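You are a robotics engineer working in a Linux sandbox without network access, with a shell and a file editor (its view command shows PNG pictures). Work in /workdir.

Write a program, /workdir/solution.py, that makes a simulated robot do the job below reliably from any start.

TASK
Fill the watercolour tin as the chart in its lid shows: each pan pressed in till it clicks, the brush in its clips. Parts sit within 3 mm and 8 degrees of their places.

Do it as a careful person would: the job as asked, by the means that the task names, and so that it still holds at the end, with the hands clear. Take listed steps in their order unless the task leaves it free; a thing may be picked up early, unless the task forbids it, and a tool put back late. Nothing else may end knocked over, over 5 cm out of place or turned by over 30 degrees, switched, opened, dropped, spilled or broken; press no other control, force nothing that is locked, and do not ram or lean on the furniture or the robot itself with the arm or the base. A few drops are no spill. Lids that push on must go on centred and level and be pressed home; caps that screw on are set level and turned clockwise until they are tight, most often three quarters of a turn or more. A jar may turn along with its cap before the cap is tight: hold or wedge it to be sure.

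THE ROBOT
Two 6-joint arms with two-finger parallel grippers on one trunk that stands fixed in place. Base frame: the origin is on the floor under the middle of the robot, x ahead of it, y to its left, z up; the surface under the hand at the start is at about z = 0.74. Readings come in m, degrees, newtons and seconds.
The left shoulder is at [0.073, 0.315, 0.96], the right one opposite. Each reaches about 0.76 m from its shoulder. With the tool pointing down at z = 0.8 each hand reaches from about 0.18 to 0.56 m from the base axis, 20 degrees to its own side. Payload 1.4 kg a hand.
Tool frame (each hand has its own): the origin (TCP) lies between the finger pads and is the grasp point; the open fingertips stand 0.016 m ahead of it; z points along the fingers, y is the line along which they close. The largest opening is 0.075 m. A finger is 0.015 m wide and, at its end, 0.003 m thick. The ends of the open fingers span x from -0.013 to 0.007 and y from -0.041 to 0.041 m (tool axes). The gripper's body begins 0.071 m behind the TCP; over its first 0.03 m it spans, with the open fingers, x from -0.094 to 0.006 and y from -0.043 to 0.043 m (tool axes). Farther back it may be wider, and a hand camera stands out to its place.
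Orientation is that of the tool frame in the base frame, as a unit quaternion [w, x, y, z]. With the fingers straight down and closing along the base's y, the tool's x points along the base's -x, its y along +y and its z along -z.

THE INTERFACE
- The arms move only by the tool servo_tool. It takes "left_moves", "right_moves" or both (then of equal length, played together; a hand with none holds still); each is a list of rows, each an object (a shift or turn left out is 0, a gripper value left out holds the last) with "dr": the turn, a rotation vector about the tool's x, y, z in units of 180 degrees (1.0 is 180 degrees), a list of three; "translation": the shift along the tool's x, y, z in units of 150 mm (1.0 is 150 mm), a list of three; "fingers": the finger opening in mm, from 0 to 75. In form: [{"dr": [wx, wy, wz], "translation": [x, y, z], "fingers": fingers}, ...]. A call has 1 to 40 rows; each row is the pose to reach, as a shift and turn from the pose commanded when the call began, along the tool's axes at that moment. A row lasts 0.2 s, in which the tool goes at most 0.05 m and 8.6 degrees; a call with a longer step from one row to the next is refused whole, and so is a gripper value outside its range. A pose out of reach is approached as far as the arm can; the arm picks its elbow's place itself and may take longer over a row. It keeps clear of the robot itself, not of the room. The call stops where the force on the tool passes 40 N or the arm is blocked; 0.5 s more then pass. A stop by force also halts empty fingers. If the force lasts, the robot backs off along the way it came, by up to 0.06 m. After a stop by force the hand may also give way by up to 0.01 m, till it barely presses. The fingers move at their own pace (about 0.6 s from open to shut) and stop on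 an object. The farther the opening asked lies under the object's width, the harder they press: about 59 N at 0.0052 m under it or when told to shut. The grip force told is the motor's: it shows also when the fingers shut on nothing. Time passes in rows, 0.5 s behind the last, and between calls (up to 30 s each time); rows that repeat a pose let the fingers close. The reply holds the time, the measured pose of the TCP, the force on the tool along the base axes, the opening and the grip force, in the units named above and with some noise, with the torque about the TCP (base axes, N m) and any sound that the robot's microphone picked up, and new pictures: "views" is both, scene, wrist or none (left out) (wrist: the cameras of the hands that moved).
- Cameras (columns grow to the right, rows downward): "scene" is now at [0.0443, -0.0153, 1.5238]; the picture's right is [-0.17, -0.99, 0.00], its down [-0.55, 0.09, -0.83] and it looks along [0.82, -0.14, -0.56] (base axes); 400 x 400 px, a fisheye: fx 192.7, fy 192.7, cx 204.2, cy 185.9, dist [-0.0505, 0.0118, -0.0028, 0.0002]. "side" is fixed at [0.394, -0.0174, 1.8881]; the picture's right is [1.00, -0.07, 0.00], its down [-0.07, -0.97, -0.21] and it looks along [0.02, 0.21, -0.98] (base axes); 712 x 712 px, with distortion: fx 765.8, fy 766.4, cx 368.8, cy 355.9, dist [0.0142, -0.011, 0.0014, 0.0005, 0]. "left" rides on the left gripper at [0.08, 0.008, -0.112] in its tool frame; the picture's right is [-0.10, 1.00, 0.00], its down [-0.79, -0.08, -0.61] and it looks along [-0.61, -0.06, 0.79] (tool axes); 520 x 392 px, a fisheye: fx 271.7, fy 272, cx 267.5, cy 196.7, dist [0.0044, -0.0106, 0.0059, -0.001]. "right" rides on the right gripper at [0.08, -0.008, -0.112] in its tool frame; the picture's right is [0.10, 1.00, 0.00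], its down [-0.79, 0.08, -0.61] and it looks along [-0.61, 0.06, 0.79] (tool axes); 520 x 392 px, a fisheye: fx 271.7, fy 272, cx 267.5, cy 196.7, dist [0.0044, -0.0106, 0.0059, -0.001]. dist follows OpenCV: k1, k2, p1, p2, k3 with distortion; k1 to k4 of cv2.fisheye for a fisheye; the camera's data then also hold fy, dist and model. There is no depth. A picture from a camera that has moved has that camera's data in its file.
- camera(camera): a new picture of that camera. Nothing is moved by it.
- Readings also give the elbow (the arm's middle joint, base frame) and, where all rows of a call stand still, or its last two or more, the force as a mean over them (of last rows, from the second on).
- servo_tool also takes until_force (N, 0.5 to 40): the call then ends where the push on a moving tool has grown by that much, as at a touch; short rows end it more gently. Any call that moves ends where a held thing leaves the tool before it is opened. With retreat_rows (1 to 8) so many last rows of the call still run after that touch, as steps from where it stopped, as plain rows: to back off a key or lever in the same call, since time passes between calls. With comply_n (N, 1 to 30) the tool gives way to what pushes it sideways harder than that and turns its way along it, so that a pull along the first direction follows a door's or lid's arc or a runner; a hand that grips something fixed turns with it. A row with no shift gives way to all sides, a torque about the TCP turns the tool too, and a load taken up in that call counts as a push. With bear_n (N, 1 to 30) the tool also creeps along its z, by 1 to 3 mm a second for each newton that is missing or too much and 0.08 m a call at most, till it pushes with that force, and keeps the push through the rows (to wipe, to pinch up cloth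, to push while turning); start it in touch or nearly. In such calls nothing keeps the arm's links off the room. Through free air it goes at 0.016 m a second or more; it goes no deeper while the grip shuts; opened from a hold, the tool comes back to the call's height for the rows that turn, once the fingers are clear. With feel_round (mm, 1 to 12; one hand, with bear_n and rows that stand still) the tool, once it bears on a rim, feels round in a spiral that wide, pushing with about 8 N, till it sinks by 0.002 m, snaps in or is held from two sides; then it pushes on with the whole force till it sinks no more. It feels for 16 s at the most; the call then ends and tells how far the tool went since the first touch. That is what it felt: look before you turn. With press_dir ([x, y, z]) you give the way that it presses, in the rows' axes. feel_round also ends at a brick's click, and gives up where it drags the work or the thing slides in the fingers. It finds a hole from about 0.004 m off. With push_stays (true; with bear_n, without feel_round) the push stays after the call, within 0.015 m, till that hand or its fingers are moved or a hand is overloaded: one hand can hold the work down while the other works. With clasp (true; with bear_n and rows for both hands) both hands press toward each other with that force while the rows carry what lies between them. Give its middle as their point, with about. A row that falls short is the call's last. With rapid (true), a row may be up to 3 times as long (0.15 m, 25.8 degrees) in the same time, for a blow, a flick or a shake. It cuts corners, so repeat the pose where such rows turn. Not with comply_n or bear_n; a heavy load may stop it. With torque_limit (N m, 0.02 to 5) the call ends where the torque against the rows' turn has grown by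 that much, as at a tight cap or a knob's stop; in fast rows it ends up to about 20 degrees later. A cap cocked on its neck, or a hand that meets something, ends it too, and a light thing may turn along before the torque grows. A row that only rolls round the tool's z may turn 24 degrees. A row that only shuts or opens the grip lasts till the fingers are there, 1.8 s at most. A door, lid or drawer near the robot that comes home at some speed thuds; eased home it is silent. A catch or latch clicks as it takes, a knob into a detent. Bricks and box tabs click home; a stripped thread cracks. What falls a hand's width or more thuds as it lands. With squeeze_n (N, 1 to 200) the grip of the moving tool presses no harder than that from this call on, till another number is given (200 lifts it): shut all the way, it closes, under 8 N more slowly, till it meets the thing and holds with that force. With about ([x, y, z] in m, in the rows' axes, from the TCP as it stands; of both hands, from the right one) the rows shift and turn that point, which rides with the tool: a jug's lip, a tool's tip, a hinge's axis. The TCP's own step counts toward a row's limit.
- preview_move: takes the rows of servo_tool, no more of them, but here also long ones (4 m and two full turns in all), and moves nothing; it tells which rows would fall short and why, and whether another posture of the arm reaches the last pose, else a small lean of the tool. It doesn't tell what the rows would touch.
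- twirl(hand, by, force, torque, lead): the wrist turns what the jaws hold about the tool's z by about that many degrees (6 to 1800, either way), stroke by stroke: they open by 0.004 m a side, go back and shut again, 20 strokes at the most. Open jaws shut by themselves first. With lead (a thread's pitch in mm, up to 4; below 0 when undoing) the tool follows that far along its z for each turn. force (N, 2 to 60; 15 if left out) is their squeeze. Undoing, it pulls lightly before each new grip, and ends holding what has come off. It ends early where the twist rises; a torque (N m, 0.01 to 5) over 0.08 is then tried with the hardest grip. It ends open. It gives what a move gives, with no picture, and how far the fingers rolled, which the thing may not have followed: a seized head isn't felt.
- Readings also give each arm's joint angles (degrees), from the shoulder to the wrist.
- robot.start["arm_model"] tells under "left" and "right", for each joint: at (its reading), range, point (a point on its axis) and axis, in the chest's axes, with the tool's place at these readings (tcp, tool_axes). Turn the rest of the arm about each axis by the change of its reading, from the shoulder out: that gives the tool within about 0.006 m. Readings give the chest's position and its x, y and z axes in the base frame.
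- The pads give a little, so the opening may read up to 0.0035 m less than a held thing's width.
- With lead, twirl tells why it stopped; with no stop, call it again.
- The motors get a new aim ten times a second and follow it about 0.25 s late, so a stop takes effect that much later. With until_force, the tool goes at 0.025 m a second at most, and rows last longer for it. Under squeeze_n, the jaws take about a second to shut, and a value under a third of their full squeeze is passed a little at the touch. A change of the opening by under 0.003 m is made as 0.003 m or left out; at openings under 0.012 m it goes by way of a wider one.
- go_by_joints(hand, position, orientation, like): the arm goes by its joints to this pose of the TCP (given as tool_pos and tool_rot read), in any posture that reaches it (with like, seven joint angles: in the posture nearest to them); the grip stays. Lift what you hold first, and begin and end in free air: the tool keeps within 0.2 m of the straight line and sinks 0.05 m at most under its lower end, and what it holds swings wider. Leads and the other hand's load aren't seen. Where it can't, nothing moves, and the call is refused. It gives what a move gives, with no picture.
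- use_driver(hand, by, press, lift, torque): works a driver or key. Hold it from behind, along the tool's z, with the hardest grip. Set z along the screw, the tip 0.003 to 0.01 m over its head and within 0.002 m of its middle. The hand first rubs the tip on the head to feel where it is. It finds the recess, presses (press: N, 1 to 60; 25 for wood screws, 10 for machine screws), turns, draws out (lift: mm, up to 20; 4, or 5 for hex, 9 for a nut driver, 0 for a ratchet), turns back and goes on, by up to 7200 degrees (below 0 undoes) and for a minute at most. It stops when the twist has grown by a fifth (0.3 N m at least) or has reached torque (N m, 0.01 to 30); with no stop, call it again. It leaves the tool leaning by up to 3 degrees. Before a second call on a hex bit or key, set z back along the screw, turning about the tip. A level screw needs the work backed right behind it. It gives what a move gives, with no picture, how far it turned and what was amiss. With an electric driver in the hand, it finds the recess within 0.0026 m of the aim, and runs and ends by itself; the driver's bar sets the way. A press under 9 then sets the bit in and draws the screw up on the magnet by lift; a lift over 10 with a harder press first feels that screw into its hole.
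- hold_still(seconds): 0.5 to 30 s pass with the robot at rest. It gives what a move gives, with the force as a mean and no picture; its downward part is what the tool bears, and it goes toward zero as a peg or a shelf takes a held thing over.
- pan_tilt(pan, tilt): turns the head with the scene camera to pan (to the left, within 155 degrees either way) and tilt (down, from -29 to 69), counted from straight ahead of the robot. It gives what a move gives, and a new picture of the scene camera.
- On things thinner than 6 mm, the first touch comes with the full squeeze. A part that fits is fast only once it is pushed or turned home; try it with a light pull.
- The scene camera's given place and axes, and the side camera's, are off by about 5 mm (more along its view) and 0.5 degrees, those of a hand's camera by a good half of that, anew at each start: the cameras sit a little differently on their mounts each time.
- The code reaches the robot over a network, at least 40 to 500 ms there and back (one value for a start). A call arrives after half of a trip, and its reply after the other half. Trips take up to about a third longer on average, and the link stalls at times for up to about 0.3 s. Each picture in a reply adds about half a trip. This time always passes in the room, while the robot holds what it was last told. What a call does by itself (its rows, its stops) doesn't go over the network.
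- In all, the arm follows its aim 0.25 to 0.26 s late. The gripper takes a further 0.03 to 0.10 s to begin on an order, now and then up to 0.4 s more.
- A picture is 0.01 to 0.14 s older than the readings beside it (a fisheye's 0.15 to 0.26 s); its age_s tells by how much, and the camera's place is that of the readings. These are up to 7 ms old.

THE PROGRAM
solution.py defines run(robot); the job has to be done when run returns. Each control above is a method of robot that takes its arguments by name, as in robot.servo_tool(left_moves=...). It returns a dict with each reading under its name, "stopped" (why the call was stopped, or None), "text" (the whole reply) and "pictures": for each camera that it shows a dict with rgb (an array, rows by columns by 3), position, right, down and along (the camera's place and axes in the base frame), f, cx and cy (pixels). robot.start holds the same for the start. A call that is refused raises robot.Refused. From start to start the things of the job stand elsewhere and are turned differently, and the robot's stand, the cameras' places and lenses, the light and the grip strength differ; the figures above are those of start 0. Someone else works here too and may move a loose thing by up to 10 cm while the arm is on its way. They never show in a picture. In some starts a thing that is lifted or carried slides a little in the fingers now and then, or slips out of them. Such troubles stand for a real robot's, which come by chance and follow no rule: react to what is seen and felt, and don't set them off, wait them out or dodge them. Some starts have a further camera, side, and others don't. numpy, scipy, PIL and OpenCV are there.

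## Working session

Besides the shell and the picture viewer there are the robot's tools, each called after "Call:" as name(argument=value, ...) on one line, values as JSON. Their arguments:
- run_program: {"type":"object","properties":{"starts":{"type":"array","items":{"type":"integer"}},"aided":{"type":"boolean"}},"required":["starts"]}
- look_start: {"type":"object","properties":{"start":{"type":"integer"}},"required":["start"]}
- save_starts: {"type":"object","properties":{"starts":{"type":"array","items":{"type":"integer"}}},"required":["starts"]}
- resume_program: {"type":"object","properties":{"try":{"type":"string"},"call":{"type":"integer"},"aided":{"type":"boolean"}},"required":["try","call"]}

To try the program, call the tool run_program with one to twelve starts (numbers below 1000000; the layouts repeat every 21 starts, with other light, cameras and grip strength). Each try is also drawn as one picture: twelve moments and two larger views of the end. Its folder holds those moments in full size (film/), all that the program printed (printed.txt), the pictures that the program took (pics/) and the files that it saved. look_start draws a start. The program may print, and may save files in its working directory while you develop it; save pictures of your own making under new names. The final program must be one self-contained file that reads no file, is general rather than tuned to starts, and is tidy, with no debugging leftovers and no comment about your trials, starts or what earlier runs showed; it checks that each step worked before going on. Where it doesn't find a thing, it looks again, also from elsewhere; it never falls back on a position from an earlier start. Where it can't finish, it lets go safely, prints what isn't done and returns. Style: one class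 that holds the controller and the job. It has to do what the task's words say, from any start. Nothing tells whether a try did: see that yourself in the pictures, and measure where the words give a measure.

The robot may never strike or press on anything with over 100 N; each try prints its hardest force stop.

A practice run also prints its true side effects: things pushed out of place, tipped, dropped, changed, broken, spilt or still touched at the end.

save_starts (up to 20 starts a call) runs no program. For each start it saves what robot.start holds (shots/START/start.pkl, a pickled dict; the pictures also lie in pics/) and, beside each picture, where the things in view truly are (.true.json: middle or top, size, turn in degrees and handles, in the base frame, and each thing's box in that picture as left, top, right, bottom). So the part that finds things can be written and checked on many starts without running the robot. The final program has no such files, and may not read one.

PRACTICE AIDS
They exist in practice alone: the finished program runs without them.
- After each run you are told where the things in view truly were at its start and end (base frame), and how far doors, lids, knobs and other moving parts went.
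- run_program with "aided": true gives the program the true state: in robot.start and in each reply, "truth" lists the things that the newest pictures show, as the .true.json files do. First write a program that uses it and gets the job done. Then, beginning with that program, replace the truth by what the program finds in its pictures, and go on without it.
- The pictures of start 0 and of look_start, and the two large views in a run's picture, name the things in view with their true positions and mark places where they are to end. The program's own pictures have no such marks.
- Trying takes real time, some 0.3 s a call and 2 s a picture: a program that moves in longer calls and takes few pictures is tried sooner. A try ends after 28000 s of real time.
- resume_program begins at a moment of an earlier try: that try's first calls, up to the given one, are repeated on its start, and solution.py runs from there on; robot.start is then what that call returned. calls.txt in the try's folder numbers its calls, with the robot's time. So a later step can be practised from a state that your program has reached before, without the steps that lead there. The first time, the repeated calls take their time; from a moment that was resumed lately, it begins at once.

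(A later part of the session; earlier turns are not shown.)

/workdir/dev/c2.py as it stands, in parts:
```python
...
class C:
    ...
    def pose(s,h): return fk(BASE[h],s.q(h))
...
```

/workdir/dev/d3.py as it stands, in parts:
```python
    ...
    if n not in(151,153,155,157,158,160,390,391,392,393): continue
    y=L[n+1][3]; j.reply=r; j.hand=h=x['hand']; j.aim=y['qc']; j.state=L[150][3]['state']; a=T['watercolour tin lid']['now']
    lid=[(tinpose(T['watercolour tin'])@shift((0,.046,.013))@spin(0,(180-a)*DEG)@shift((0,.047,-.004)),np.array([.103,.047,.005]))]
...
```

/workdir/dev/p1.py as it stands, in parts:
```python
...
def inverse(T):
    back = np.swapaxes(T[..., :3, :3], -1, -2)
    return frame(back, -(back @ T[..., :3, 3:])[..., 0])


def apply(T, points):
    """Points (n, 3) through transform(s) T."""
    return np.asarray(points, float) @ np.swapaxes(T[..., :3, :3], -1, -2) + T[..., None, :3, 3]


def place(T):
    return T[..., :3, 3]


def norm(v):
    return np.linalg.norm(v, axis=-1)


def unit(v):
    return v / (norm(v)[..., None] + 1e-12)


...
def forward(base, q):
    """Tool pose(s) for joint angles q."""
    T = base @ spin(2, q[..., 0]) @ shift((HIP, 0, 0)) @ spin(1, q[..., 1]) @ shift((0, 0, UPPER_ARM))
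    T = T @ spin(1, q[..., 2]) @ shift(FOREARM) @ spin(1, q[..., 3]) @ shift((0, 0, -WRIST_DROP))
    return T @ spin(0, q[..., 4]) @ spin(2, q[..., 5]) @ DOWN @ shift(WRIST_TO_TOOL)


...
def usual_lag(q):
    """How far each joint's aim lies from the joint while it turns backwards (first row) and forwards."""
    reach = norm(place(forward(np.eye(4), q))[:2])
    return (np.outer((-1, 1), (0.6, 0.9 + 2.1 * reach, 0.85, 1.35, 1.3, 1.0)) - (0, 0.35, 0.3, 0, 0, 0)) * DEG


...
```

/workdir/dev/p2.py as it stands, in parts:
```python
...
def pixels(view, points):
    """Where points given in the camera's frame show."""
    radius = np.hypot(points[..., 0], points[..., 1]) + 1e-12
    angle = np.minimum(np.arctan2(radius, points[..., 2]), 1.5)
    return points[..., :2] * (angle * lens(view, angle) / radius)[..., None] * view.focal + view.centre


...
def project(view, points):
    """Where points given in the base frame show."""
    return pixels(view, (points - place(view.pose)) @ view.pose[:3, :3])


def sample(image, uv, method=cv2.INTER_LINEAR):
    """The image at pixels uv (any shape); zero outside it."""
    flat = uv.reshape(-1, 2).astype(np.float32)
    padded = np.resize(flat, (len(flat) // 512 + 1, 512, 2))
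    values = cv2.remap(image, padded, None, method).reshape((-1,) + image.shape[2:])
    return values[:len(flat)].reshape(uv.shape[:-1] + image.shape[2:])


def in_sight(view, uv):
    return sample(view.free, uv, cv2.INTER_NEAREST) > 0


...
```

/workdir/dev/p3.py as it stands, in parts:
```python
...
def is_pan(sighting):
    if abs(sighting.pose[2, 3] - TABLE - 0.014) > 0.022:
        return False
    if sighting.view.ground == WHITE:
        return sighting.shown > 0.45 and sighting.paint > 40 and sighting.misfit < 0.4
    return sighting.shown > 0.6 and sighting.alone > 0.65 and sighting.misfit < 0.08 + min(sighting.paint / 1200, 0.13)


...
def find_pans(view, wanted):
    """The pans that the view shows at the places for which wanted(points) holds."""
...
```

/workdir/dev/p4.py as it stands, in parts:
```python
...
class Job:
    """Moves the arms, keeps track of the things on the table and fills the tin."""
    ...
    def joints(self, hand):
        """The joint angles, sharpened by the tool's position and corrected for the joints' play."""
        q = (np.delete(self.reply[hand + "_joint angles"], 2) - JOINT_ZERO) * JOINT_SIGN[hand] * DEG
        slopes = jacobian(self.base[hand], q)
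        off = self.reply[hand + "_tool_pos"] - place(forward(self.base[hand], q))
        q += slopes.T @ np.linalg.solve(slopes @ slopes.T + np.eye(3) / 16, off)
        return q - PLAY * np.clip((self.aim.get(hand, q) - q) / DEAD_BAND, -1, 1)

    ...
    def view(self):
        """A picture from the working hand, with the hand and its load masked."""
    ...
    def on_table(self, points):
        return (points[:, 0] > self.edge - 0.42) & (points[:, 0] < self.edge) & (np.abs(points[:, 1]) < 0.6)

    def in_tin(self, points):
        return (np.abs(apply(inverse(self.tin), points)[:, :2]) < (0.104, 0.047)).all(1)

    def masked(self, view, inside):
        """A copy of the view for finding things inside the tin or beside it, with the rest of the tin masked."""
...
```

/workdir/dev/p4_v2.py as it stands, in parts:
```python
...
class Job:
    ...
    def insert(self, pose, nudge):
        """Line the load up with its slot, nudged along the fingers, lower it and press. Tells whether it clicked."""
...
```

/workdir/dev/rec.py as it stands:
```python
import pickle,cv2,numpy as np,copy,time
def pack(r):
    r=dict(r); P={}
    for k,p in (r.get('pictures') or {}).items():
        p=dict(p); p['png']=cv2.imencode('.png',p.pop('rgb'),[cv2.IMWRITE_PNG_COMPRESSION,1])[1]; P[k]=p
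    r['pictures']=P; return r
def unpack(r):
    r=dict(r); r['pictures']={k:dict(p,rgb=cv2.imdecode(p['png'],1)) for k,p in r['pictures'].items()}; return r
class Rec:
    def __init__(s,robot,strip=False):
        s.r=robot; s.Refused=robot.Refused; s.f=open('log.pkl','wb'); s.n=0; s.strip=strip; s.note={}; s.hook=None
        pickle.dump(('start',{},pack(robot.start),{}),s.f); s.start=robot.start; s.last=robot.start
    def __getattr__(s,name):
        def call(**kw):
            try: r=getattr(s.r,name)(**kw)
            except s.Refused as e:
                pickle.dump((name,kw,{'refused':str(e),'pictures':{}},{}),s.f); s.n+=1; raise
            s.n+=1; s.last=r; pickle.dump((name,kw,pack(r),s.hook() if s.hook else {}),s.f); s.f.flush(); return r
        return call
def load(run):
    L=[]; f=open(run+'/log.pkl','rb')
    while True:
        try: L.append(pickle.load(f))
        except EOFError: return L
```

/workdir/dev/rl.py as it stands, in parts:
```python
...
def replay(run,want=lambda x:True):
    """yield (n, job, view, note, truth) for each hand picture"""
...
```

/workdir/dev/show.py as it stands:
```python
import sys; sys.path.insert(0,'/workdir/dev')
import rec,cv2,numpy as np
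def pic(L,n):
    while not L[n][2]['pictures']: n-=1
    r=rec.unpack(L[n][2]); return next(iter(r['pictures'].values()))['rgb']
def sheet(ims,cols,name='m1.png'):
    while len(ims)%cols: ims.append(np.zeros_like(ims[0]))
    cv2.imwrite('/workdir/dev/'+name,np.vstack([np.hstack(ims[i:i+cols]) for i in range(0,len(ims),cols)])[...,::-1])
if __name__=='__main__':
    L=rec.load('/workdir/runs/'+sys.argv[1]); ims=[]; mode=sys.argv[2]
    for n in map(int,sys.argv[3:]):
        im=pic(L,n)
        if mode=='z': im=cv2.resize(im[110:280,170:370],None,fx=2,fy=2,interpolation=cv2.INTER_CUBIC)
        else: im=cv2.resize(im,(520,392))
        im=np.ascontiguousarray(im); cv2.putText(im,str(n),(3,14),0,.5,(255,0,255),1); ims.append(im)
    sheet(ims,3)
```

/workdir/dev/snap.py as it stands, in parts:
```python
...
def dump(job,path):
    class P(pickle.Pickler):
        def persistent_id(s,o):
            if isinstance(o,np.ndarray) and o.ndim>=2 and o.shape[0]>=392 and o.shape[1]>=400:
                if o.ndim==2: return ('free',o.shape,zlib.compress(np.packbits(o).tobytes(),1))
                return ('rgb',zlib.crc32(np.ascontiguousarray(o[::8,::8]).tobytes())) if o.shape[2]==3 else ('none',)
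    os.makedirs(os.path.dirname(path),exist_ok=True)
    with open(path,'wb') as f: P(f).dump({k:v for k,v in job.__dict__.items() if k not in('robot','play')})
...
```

View /workdir/dev/m1.png

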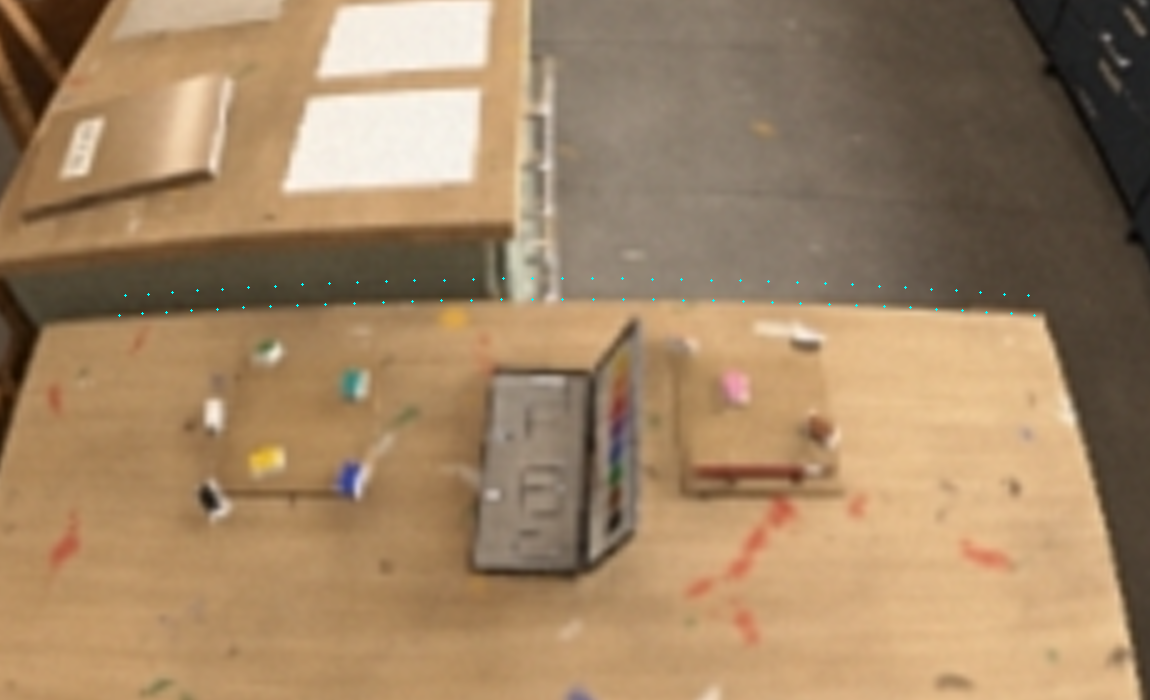

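```bash
cd /workdir/dev; cat > a7.py <<'EOF'
from rl import *
import re
rows=[]
for run in sorted(glob.glob('/workdir/runs/02[0-9]_start*')):
    try: txt=open(run+'/dbg.txt').read(); L=rec.load(run)
    except Exception: continue
    if not run.split('/')[-1].startswith('026'): continue
    class R: start=L[0][2]
    j=Job(R)
    for m in re.finditer(r'^ *(\d+)   sink n(\d) \[(.*?)\] $',txt,re.M):
        n,k=int(m[1]),int(m[2]); z=float(m[3].split()[2]); x=L[n][3]
        if x['tag']!='fetch': continue
        h=x['hand']; s=[]
        for i in range(n-k,n+1):
            j.reply=L[i][2]; j.aim=L[i+1][3]['qc']; q=j.joints(h); s.append((q[1]/DEG,(j.aim[h][1]-q[1])/DEG))
        reach=norm(place(forward(np.eye(4),q))[:2]); u=usual_lag(q)[1,1]/DEG
        rows.append((reach,'%s %3d reach %.2f q2 %3.0f usual %.2f lag0 %5.2f '%(run[-2:],n,reach,q[2]/DEG,u,s[0][1])+' '.join('(aim %.2f moved %.2f lag %.2f)'%(b[1]+b[0]-a[0],b[0]-a[0],b[1]) for a,b in zip(s,s[1:]))+' z %.1f'%z))
for r in sorted(rows): print(r[1])
EOF
python a7.py
```

```text
26 169 reach 0.30 q2  36 usual 1.18 lag0  0.44 (aim 2.01 moved 0.69 lag 1.32) z 1.0
26 226 reach 0.31 q2  33 usual 1.19 lag0  0.20 (aim 2.04 moved 0.95 lag 1.09) z -0.1
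26 268 reach 0.34 q2  42 usual 1.27 lag0  0.44 (aim 1.89 moved 0.47 lag 1.41) z 1.3
21 377 reach 0.35 q2  18 usual 1.29 lag0  0.37 (aim 1.99 moved 0.53 lag 1.46) (aim 1.63 moved 0.32 lag 1.31) z -0.4
27  57 reach 0.35 q2  23 usual 1.29 lag0  0.60 (aim 2.02 moved 0.50 lag 1.51) (aim 1.68 moved 0.12 lag 1.56) z 0.9
21 322 reach 0.36 q2  17 usual 1.30 lag0  0.50 (aim 1.96 moved 0.45 lag 1.51) (aim 1.68 moved 0.06 lag 1.62) z 1.5
27 171 reach 0.37 q2  18 usual 1.33 lag0  0.56 (aim 1.95 moved 0.35 lag 1.60) (aim 1.77 moved 0.34 lag 1.43) z -0.1
26  79 reach 0.38 q2  17 usual 1.34 lag0  0.64 (aim 2.06 moved 0.53 lag 1.53) z 1.3
21 251 reach 0.38 q2  11 usual 1.35 lag0 -1.11 (aim 2.14 moved 0.59 lag 1.55) z 1.6
27 112 reach 0.38 q2  11 usual 1.36 lag0  0.57 (aim 2.02 moved 0.66 lag 1.36) z 0.3
26  59 reach 0.39 q2  16 usual 1.36 lag0  0.44 (aim 1.84 moved 0.22 lag 1.62) (aim 1.79 moved 0.24 lag 1.55) z 0.4
27 321 reach 0.39 q2   9 usual 1.36 lag0  0.51 (aim 1.88 moved 0.21 lag 1.67) (aim 1.84 moved 0.02 lag 1.83) (aim 2.00 moved 0.28 lag 1.72) z 0.3
28  59 reach 0.39 q2   1 usual 1.36 lag0  0.45 (aim 1.83 moved 0.18 lag 1.65) (aim 1.82 moved 0.29 lag 1.53) z 0.6
26 456 reach 0.39 q2  11 usual 1.37 lag0  0.38 (aim 1.77 moved -0.01 lag 1.78) (aim 1.95 moved 0.77 lag 1.18) z -1.9
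21 124 reach 0.39 q2  14 usual 1.37 lag0  0.40 (aim 1.85 moved 0.41 lag 1.44) z 0.8
27 367 reach 0.40 q2   4 usual 1.39 lag0  0.49 (aim 1.89 moved 0.06 lag 1.83) (aim 2.00 moved 0.28 lag 1.72) z 1.1
21  57 reach 0.41 q2  -1 usual 1.41 lag0 -1.13 (aim 2.15 moved 0.72 lag 1.42) z 0.7
27 143 reach 0.42 q2   5 usual 1.43 lag0  0.62 (aim 2.08 moved 0.16 lag 1.92) (aim 2.09 moved 0.36 lag 1.73) z 1.0
26 139 reach 0.42 q2  -6 usual 1.43 lag0  0.54 (aim 1.91 moved 0.53 lag 1.38) z 0.3
26 116 reach 0.44 q2 -18 usual 1.47 lag0  0.53 (aim 2.01 moved 0.49 lag 1.52) z 0.6
27 230 reach 0.44 q2 -60 usual 1.48 lag0 -0.95 (aim 1.89 moved 0.86 lag 1.03) (aim 1.80 moved -0.23 lag 2.03) (aim 2.20 moved -0.12 lag 2.31) z 2.3
28 553 reach 0.44 q2   1 usual 1.48 lag0  0.56 (aim 1.89 moved 0.39 lag 1.50) z 0.7
21 287 reach 0.45 q2 -13 usual 1.50 lag0  0.66 (aim 2.02 moved 0.03 lag 1.99) (aim 2.16 moved 0.45 lag 1.71) z 0.4
21 454 reach 0.46 q2 -19 usual 1.51 lag0  0.58 (aim 1.99 moved 0.23 lag 1.76) (aim 1.93 moved 0.02 lag 1.91) (aim 2.08 moved 0.21 lag 1.86) z 0.6
28  86 reach 0.46 q2 -19 usual 1.51 lag0  0.43 (aim 1.73 moved 0.26 lag 1.48) z 0.7
28 224 reach 0.47 q2   0 usual 1.54 lag0 -1.38 (aim 2.06 moved 0.61 lag 1.45) z -0.2
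28 159 reach 0.47 q2 -34 usual 1.55 lag0  0.80 (aim 2.23 moved -0.04 lag 2.26) (aim 2.43 moved 0.44 lag 2.00) (aim 2.17 moved -0.02 lag 2.19) z 2.3
27 202 reach 0.48 q2 -38 usual 1.56 lag0 -1.38 (aim 2.03 moved 0.97 lag 1.06) z -3.2
21 202 reach 0.48 q2 -35 usual 1.56 lag0  0.52 (aim 1.92 moved 0.08 lag 1.84) (aim 2.01 moved 0.17 lag 1.84) z 1.5
28 351 reach 0.49 q2 -37 usual 1.59 lag0 -1.57 (aim 2.00 moved 0.19 lag 1.81) (aim 1.98 moved 0.05 lag 1.93) z 1.6
28 115 reach 0.50 q2 -30 usual 1.59 lag0  0.49 (aim 1.85 moved 0.01 lag 1.84) (aim 2.01 moved 0.90 lag 1.11) z -4.9
27  92 reach 0.51 q2 -13 usual 1.62 lag0  0.73 (aim 2.20 moved 0.10 lag 2.10) (aim 2.27 moved 0.05 lag 2.22) (aim 2.39 moved -0.01 lag 2.40) z 4.3
26 199 reach 0.51 q2 -12 usual 1.62 lag0  0.62 (aim 1.90 moved 0.12 lag 1.78) z 1.8
28 303 reach 0.53 q2 -26 usual 1.66 lag0  0.61 (aim 2.12 moved 0.37 lag 1.75) z 1.4
26 352 reach 0.53 q2 -49 usual 1.66 lag0 -1.54 (aim 2.08 moved 0.21 lag 1.87) z -3.3
21  89 reach 0.55 q2 -47 usual 1.70 lag0  0.56 (aim 2.05 moved -0.09 lag 2.14) (aim 2.31 moved 0.81 lag 1.50) z -2.5
28 484 reach 0.55 q2 -62 usual 1.71 lag0  1.22 (aim 2.26 moved 0.51 lag 1.75) (aim 2.11 moved -0.69 lag 2.80) (aim 2.97 moved 0.84 lag 2.14) z -2.7
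27 289 reach 0.55 q2 -51 usual 1.71 lag0  0.32 (aim 2.24 moved 0.64 lag 1.60) z -2.4
28 410 reach 0.55 q2 -47 usual 1.71 lag0  0.69 (aim 2.08 moved 0.29 lag 1.79) (aim 1.96 moved 0.05 lag 1.92) z 1.8
27 398 reach 0.56 q2 -51 usual 1.73 lag0 -1.73 (aim 2.08 moved 0.05 lag 2.04) (aim 2.28 moved 0.47 lag 1.81) z 0.2
28 284 reach 0.57 q2 -36 usual 1.74 lag0  0.63 (aim 2.02 moved 0.32 lag 1.70) z -0.2
21 179 reach 0.57 q2 -65 usual 1.75 lag0 -0.89 (aim 2.39 moved 0.34 lag 2.06) (aim 2.23 moved 1.26 lag 0.96) z -2.1
```

```bash
cd /workdir/dev; cat > d4.py <<'EOF'
# misses and false positives of find_pans on high views
from rl import *
def crop(v,p,txt,s=4,w=28):
    o=np.round(project(v,p)).astype(int); im=np.pad((v.rgb*(.6+.4*v.free[...,None])).astype(np.uint8),((60,60),(60,60),(0,0)))[o[1]+60-w:o[1]+60+w,o[0]+60-w:o[0]+60+w]
    im=cv2.resize(im,(160,160),interpolation=cv2.INTER_CUBIC); cv2.putText(im,txt,(2,11),0,.36,(255,0,255),1); return im
miss,fp=[],[]; tot=0
for run in sys.argv[1:]:
    for n,j,v,x,T in replay('/workdir/runs/'+run,lambda x:x['held'] is None):
        if v.pose[2,3]<.96 or n<26: continue
        j.edge={'21':.69,'26':.64,'27':.643,'28':.684}.get(run[-2:],.66)
        t=j.masked(v,False); S=find_pans(t,lambda p:j.on_table(p)&~j.in_tin(p))
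        P={k:np.array(a['centre']) for k,a in T.items() if k.endswith(' pan')}; now={a['name'] for a in j.reply['truth']}
        for s in S:
            l=unit(place(s.pose)-place(v.pose))
            if min(norm(np.cross(p-place(s.pose),l)) for p in P.values())>.012: fp.append(crop(t,place(s.pose),'%s:%d m%.2f a%.2f p%d'%(run[-2:],n,s.misfit,s.alone,s.paint)))
        for k,p in P.items():
            if k in now and norm(p-place(v.pose))<.31 and not j.in_tin(p[None])[0] and in_sight(t,project(t,p+CORNERS*.01)).all():
                tot+=1
                if not any(norm(np.cross(p-place(s.pose),unit(p-place(v.pose))))<.012 for s in S): miss.append(crop(t,p,'%s:%d %s'%(run[-2:],n,k[:4])))
print(tot,len(miss),len(fp)); sheet(miss[:40]+[np.zeros((160,160,3),np.uint8)]+fp[:39],10)
EOF
OPENBLAS_NUM_THREADS=1 python d4.py 026_start21 026_start26 026_start27 026_start28
```

```text
211 5 18
```

View /workdir/dev/m1.png

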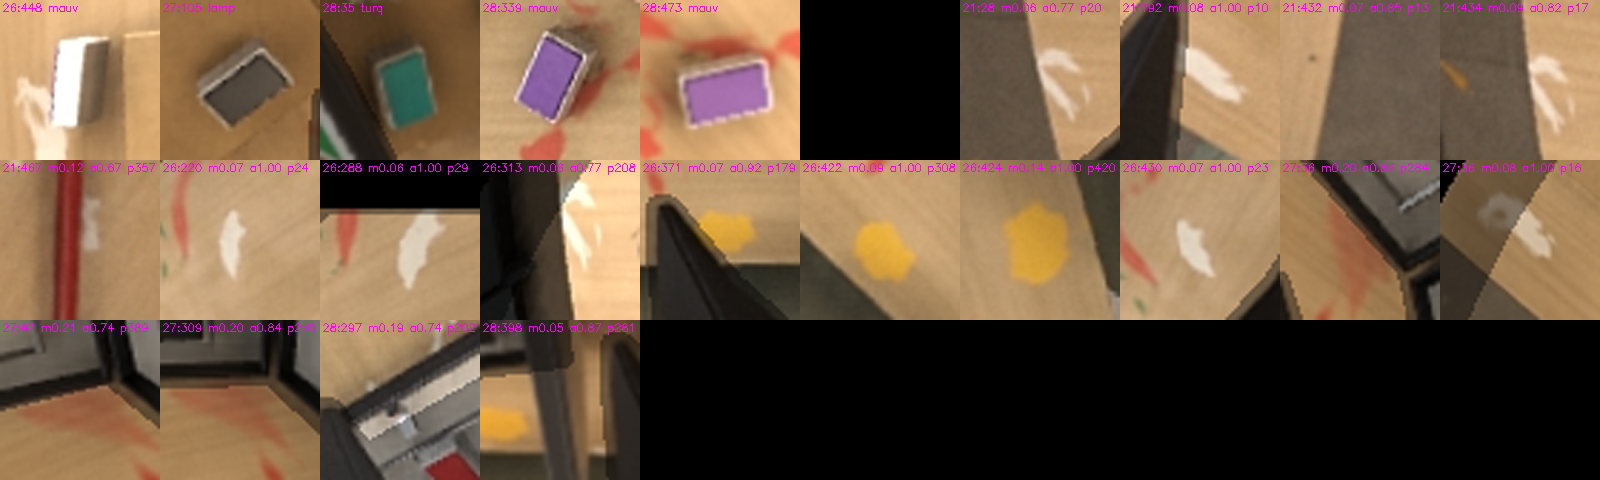

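```bash
cd /workdir/dev; ls ../runs | tr '\n' ' '; cat > d5.py <<'EOF'
# collect labelled candidate sightings
from rl import *
import p3
out=[]; seen=[]
bp=p3.best_pan
def spy(v,g): s=bp(v,g); seen.append(s); return s
p3.best_pan=spy
for run in sys.argv[2:]:
  try:
    for n,j,v,x,T in replay('/workdir/runs/'+run,lambda x:x.get('held') is None):
        if n<26 or 'truth' not in j.reply or 'watercolour tin' not in T: continue
        j.edge=.70 if T['watercolour tin'] is None else {0:.69,5:.64,6:.643,7:.684,8:.642,9:.635,13:.643,15:.642,16:.645}[int(run.split('start')[1])%21]
        seen.clear(); t=j.masked(v,False); find_pans(t,lambda p:j.on_table(p)&~j.in_tin(p))
        P={k:a for k,a in T.items() if k.endswith(' pan')}
        for s in seen:
            l=unit(place(s.pose)-place(v.pose)); k=min(P,key=lambda k:norm(np.cross(P[k]['centre']-place(s.pose),l)))
            d=dict(s.__dict__); d.pop('view'); o=np.round(project(v,place(s.pose))).astype(int)-60
            w=copy(t); pad=lambda a:np.pad(a,((120,120),(120,120))+((0,0),)*(a.ndim-2))[o[1]+120:o[1]+240,o[0]+120:o[0]+240].copy()
            if not(-120<o[0]<520 and -120<o[1]<392): continue
            w.rgb,w.free,w.odds,w.centre=pad(t.rgb),pad(t.free),None,t.centre-o
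            out.append(dict(d,view=w,run=run,n=n,off=norm(np.cross(P[k]['centre']-place(s.pose),l)),true=P[k],ok=is_pan(s),dist=norm(place(s.pose)-place(v.pose))))
  except Exception as e: print(run,repr(e))
  print(run,len(out),flush=True)
pickle.dump(out,open(sys.argv[1],'wb'))
EOF
export OPENBLAS_NUM_THREADS=1; cd ../runs; A=$(ls -d 02[0-5]_start* 01[6-9]_start*); cd ../dev; (timeout 560 python d5.py cand_a.pkl 026_start21 026_start26 026_start27 026_start28 & timeout 560 python d5.py cand_b.pkl $A; wait)
```

```text
002_start1 004_start0 005_start21 006_start5 007_start26 008_start26 009_start26 010_start26 011_start26 012_start26 013_start26 014_start26 015_start26 016_start27 016_start28 016_start30 016_start34 016_start36 016_start37 017_start0 017_start21 018_start0 019_start0 020_start29 020_start30 021_start29 021_start30 022_start29 023_start29 023_start30 024_start29 024_start30 025_start30 026_start21 026_start26 026_start27 026_start28 027_start26 016_start27 0
016_start28 0
016_start30 0
016_start34 0
016_start36 0
016_start37 0
017_start0 0
017_start21 0
018_start0 0
019_start0 0
026_start21 476
026_start26 902
026_start27 1188
020_start29 1250
026_start28 1487
020_start30 2539
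021_start29 FileNotFoundError(2, 'No such file or directory')
021_start29 2539
021_start30 FileNotFoundError(2, 'No such file or directory')
021_start30 2539
022_start29 FileNotFoundError(2, 'No such file or directory')
022_start29 2539
```

```bash
cd /workdir/dev; export OPENBLAS_NUM_THREADS=1; ls -la cand_*; cat > d6.py <<'EOF'
from rl import *
C=sum((pickle.load(open(f,'rb')) for f in glob.glob('cand_*.pkl')),[])
def straight(view,pose):
    seen=inverse(view.pose)@pose
    image=cv2.GaussianBlur(np.log(view.rgb*view.gain+20),(0,0),0.7)
    corners=np.concatenate([apply(seen,PAN_BODY)[FACES[:5]],apply(seen,PAN_PAINT)[FACES[5:]]])
    uv=pixels(view,corners); side=np.roll(uv,-1,1)-uv
    area=-(side[:,0,0]*side[:,1,1]-side[:,0,1]*side[:,1,0])
    pts=uv[:,:,None]+side[:,:,None]*np.linspace(.2,.8,6)[:,None]; t=unit(side)[:,:,None]; nrm=t[...,::-1]*(-1,1)
    best=0
    for o in (-1,-.5,0,.5,1):
        p=pts+o*nrm
        a=norm(sample(image,p+nrm)-sample(image,p-nrm)); b=norm(sample(image,p+t)-sample(image,p-t))
        best=np.maximum(best,(np.clip((a-K*b)/TAU,0,1)*in_sight(view,p)).sum(-1)/(in_sight(view,p).sum(-1)+.5))
    return area,best
if __name__=='__main__':
  for K,TAU in((3,.1),(5,.1),(5,.05),(8,.05)):
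    for c in C:
        area,b=straight(c['view'],c['pose']); k=area.argmax(); big=area>.4*area.max()
        c['f']=(b[k].mean(),b[big].mean(1).max(),np.sort(b[big],1)[:,:3].mean(1).max(),np.sort(b[big],1)[:,:2].mean(1).max())
    real=[c for c in C if c['off']<.005 and c['shown']>.6]; fake=[c for c in C if c['off']>.016 and c['shown']>.6 and c['misfit']<.3 and c['alone']>.4 and abs(c['pose'][2,3]-.754)<.022]
    R,Fk=np.array([c['f'] for c in real]),np.array([c['f'] for c in fake])
    print(K,TAU,len(R),len(Fk),sum(c['ok'] for c in real),sum(c['ok'] for c in fake))
    for i in range(4): print('  ',np.round(np.percentile(R[:,i],[1,3,10,50])*100),np.round(np.percentile(Fk[:,i],[50,80,90,97])*100),'fakes above 3%% point: %d'%(Fk[:,i]>np.percentile(R[:,i],3)).sum())
EOF
python d6.py
```

```text
-rw-r--r-- 1 agent agent 86726497 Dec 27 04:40 cand_a.pkl
3 0.1 721 276 677 28
   [ 33.  44.  67.  91.] [ 31.  40.  45.  50.] fakes above 3% point: 29
   [ 46.  58.  77.  92.] [ 34.  42.  46.  52.] fakes above 3% point: 7
   [ 31.  46.  71.  92.] [ 16.  27.  31.  42.] fakes above 3% point: 7
   [ 13.  30.  62.  92.] [  1.   6.  12.  30.] fakes above 3% point: 9
5 0.1 721 276 677 28
   [ 27.  34.  56.  84.] [ 27.  34.  39.  46.] fakes above 3% point: 57
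   [ 37.  44.  64.  85.] [ 28.  35.  40.  47.] fakes above 3% point: 13
   [ 21.  31.  56.  82.] [ 10.  18.  24.  32.] fakes above 3% point: 14
   [  5.  16.  43.  77.] [  0.   3.   8.  21.] fakes above 3% point: 10
5 0.05 721 276 677 28
   [ 31.  39.  58.  85.] [ 30.  39.  42.  48.] fakes above 3% point: 56
   [ 40.  48.  68.  86.] [ 32.  40.  43.  48.] fakes above 3% point: 12
   [ 26.  36.  60.  83.] [ 15.  24.  27.  34.] fakes above 3% point: 7
   [  8.  21.  46.  79.] [  0.   5.   9.  26.] fakes above 3% point: 10
8 0.05 721 276 677 28
   [ 21.  29.  46.  73.] [ 25.  31.  35.  43.] fakes above 3% point: 84
   [ 29.  38.  52.  75.] [ 26.  32.  37.  43.] fakes above 3% point: 20
   [ 14.  25.  41.  69.] [  9.  16.  21.  31.] fakes above 3% point: 15
   [  0.   8.  28.  62.] [  0.   1.   6.  17.] fakes above 3% point: 14
```

```bash
cd /workdir/dev; export OPENBLAS_NUM_THREADS=1; cat > d7.py <<'EOF'
import d6
from d6 import *
d6.K,d6.TAU=3,.1
def crop(c):
    v=c['view']; w=int(5.5/c['dist']); im=(v.rgb*(.6+.4*v.free[...,None])).astype(np.uint8)[60-w:60+w,60-w:60+w]; s=128/(2*w); im=cv2.resize(im,(128,128),interpolation=cv2.INTER_CUBIC)
    u=(project(v,apply(c['pose'],CORNERS*PAN))-(60-w)+.5)*s-.5
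    for p in u: cv2.circle(im,tuple(np.round(p).astype(int).tolist()),1,(0,255,255),-1)
    cv2.putText(im,'s%.2f m%.2f a%.2f'%(c['s'],c['misfit'],c['alone']),(1,10),0,.36,(255,0,255),1); return im
for c in C:
    area,b=straight(c['view'],c['pose']); c['s']=b[area>.4*area.max()].mean(1).max()
    c['new']=abs(c['pose'][2,3]-.754)<.022 and c['shown']>.6 and c['alone']>.3 and c['s']>.5+.5*c['misfit'] and c['misfit']<.5
real=[c for c in C if c['off']<.005 and c['shown']>.6 and c['dist']<.33]; fake=[c for c in C if c['off']>.016]
A=[c for c in real if not c['new']]; B=[c for c in fake if c['new']]
print(len(real),'missed old',sum(not c['ok'] for c in real),'new',len(A),'| fakes',len(fake),'old',sum(c['ok'] for c in fake),'new',len(B))
sheet([crop(c) for c in A[:36]]+[np.zeros((128,128,3),np.uint8)]+[crop(c) for c in B[:23]],12)
EOF
python d7.py
```

```text
626 missed old 41 new 24 | fakes 701 old 28 new 12
```

View /workdir/dev/m1.png

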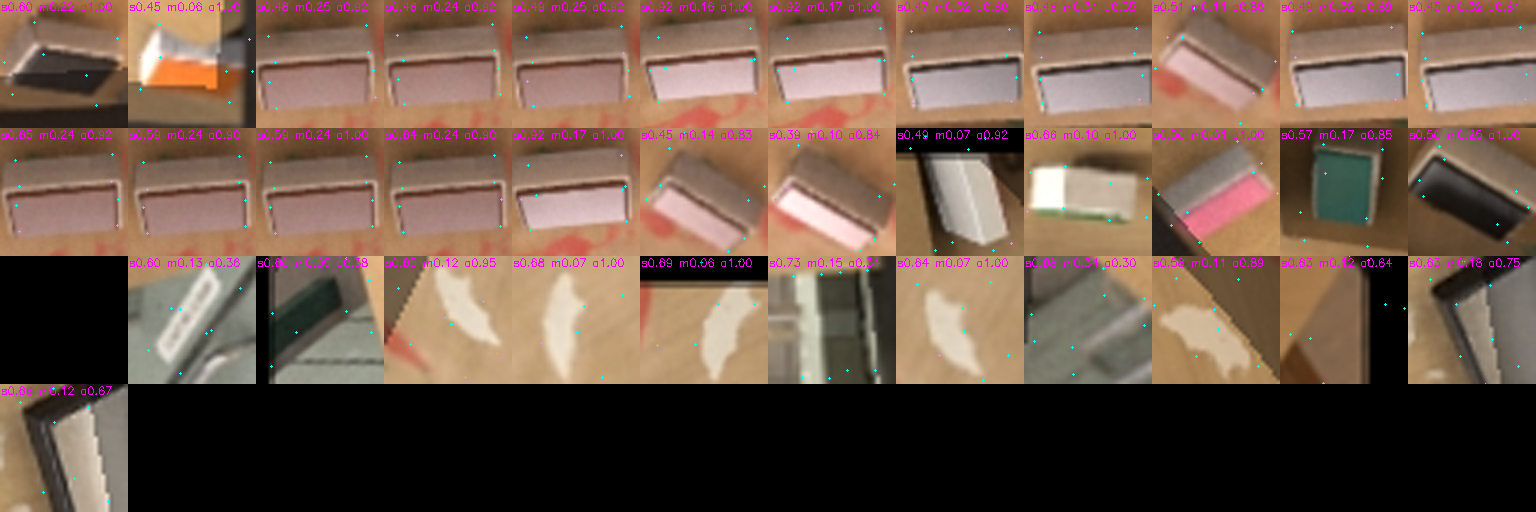

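```bash
cd /workdir; awk '$1>=293 && $1<=309' runs/026_start27/dbg.txt | cut -c1-150; cat > /tmp/p.py <<'EOF'
import sys; sys.path.insert(0,'/workdir/dev')
from rl import *
L=rec.load('/workdir/runs/026_start27')
for n in range(296,311):
    T={t['name']:t for t in L[n][2]['truth']}
    print(n,[(k[:4],T[k]['centre'],T[k]['yaw'],T[k]['tilt']) for k in ('lampblack pan','umber pan','watercolour tin') if k in T],L[n][2].get('heard'),L[n][2]['right_contact_force'])
EOF
python /tmp/p.py; grep -h -o "heard.*" runs/*/dbg.txt | sort | uniq -c;  awk '$1>=232 && $1<=270' runs/026_start27/dbg.txt | grep -E "plan|line|fail" | cut -c1-150; cd dev; python show.py 026_start27 z 295 298 300 302 307 309
```

```text
293   load [ 1.   0.1 15.2] turn [-0.   0.2  0. ] true [ 3.2 -0.4 13.9] tilt 3/3
293   plan left final 1.0 pitch 1 w 30 [-23.3  61.5 -30.2 -34.3   0.2  14.7]
296   load [ 1.3  0.  14.7] turn [-0.   0.3  0. ] true [ 1.9 -0.2 13.2] tilt 1/1
297     settle [ 0.    1.11  0.   -2.76 -0.97 -0.08] [-0.09  0.26 -0.17  0.24 -0.14  0.04]
297   line 16 n1 [-0.9 -0.9] z 15.3 [-0.4 -0.2 -0.1]
298   load [ 1.3  0.  14.8] turn [-0.   0.4  0. ] true [ 2.5  0.4 13.8] tilt 1/1
299     settle [ 0.    0.69  0.   -0.86  0.17 -0.09] [0.01 0.27 0.09 0.27 0.18 0.09]
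300     settle [ 0.   -0.31  0.   -0.34 -0.2  -0.1 ] [ 0.09  0.25 -0.2   0.04 -0.05  0.1 ]
300   line 8 n2 [0.8 0.2] z 7.8 [-0.4 -0.2  0.2]
301   load [ 1.2  0.  14.8] turn [-0.   0.5  0. ] true [ 2.3  0.1 14. ] tilt 1/1
301   line 8 n0 [ 0.6 -0.2] z 7.2 [-0.3 -0.1  0.1]
303    heard pop
303   sink n2 [-0.5  0.4  0.3] true [-0.6  0.   3. ] yaw -1 tilt 1
304    F [-3.1, 0.7, 10.0] press 0.7636 true [-0.6  0.   3. ] yaw -1 tilt 1
305    F [-1.3, -0.1, 2.4] press 0.7663 true [-0.6  0.   3. ] yaw -1 tilt 1
309   review err [-0.1  0.4  0. ] tilt 0/0 True true [ 0.5 -0.8  1. ] yaw 1 tilt 0
309   left umber pan true [ 0.5 -0.8  1. ] yaw 1 tilt 0
309 FETCH crimson pan t=784
309   plan left final 0.5 pitch 5 w 30 [-26.2  38.9  11.4 -57.6   1.3  17.7]
296 [('lamp', [0.502, 0.109, 0.751], -12.0, 0), ('umbe', [0.474, 0.12, 0.779], -12.0, 1), ('wate', [0.425, 0.117, 0.746], -12.0, 0)] None [1.3, -1.4, -0.4]
297 [('lamp', [0.502, 0.109, 0.751], -12.0, 0), ('umbe', [0.479, 0.114, 0.767], -12.0, 1), ('wate', [0.425, 0.117, 0.746], -12.0, 0)] None [1.2, -0.9, 1.1]
298 [('lamp', [0.502, 0.109, 0.751], -12.0, 0), ('umbe', [0.479, 0.114, 0.767], -12.0, 1), ('wate', [0.425, 0.117, 0.746], -12.0, 0)] None [1.6, -1.7, 0.5]
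299 [('lamp', [0.502, 0.109, 0.751], -12.0, 0), ('umbe', [0.479, 0.115, 0.76], -12.0, 1), ('wate', [0.425, 0.117, 0.746], -12.0, 0)] None [1.5, -0.2, 0.6]
300 [('lamp', [0.502, 0.109, 0.751], -12.0, 0), ('umbe', [0.481, 0.114, 0.76], -12.0, 1), ('wate', [0.425, 0.117, 0.746], -12.0, 0)] None [1.4, -1.3, 0.1]
301 [('lamp', [0.502, 0.109, 0.751], -12.0, 0), ('umbe', [0.481, 0.114, 0.76], -12.0, 1), ('wate', [0.425, 0.117, 0.746], -12.0, 0)] None [1.6, -1.1, 0.5]
302 [('lamp', [0.502, 0.109, 0.751], -12.0, 0), ('umbe', [0.48, 0.114, 0.758], -12.0, 1), ('wate', [0.425, 0.117, 0.746], -12.0, 0)] None [0.9, -0.8, -0.3]
303 [('lamp', [0.502, 0.11, 0.751], -11.0, 0), ('umbe', [0.479, 0.115, 0.754], -12.0, 1), ('wate', [0.424, 0.117, 0.746], -11.0, 0)] pop [0.4, -1.6, 0.1]
304 [('lamp', [0.502, 0.11, 0.751], -11.0, 1), ('umbe', [0.479, 0.115, 0.754], -12.0, 1), ('wate', [0.424, 0.117, 0.746], -11.0, 0)] None [0.6, -0.3, 0.3]
305 [('lamp', [0.502, 0.11, 0.751], -11.0, 1), ('umbe', [0.479, 0.115, 0.754], -12.0, 1), ('wate', [0.424, 0.117, 0.746], -11.0, 0)] None [0.7, 0.3, -0.3]
306 [('lamp', [0.501, 0.11, 0.752], -12.0, 0), ('umbe', [0.48, 0.114, 0.752], -10.0, 0), ('wate', [0.424, 0.117, 0.746], -11.0, 0)] None [0.9, -0.3, -0.3]
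307 [('lamp', [0.501, 0.11, 0.752], -12.0, 0), ('umbe', [0.48, 0.114, 0.752], -10.0, 0), ('wate', [0.424, 0.117, 0.746], -11.0, 0)] None [1.5, -0.5, 0.8]
308 [('lamp', [0.501, 0.11, 0.752], -12.0, 0), ('umbe', [0.48, 0.114, 0.752], -10.0, 0), ('wate', [0.424, 0.117, 0.746], -11.0, 0)] None [0.4, -0.5, 0.3]
309 [('lamp', [0.501, 0.11, 0.752], -12.0, 0), ('umbe', [0.48, 0.114, 0.752], -10.0, 0), ('wate', [0.424, 0.117, 0.746], -11.0, 0)] None [1.4, -0.2, 1.0]
310 [('lamp', [0.501, 0.11, 0.752], -12.0, 0), ('umbe', [0.48, 0.114, 0.752], -10.0, 0), ('wate', [0.424, 0.117, 0.746], -11.0, 0)] None [0.6, -1.0, 1.2]
      1 heard pop
     37 heard snap
      1 heard thud
234   plan right final 3.4 pitch -8 w 30 [ 56.5  74.9 -55.8 -20.6  -6.  113.4]
236 A step failed: the place has gone out of reach
238   plan right stop 4.5 pitch -5 w 30 [ 48.9  43.2   7.  -47.   -3.2  72.6]
240   plan right final 3.4 pitch -8 w 30 [ 56.3  75.1 -56.2 -20.3  -5.6 113.8]
248   line 16 n6 [-0.4 -0.6] z 18.4 [ 0.8  0.5 -0. ]
257   line 8 n8 [0.3 0.5] z 7.1 [0.9 0.6 0.1]
266   line 8 n8 [0.  1.3] z 13.3 [ 1.  -1.  -0.1]
```

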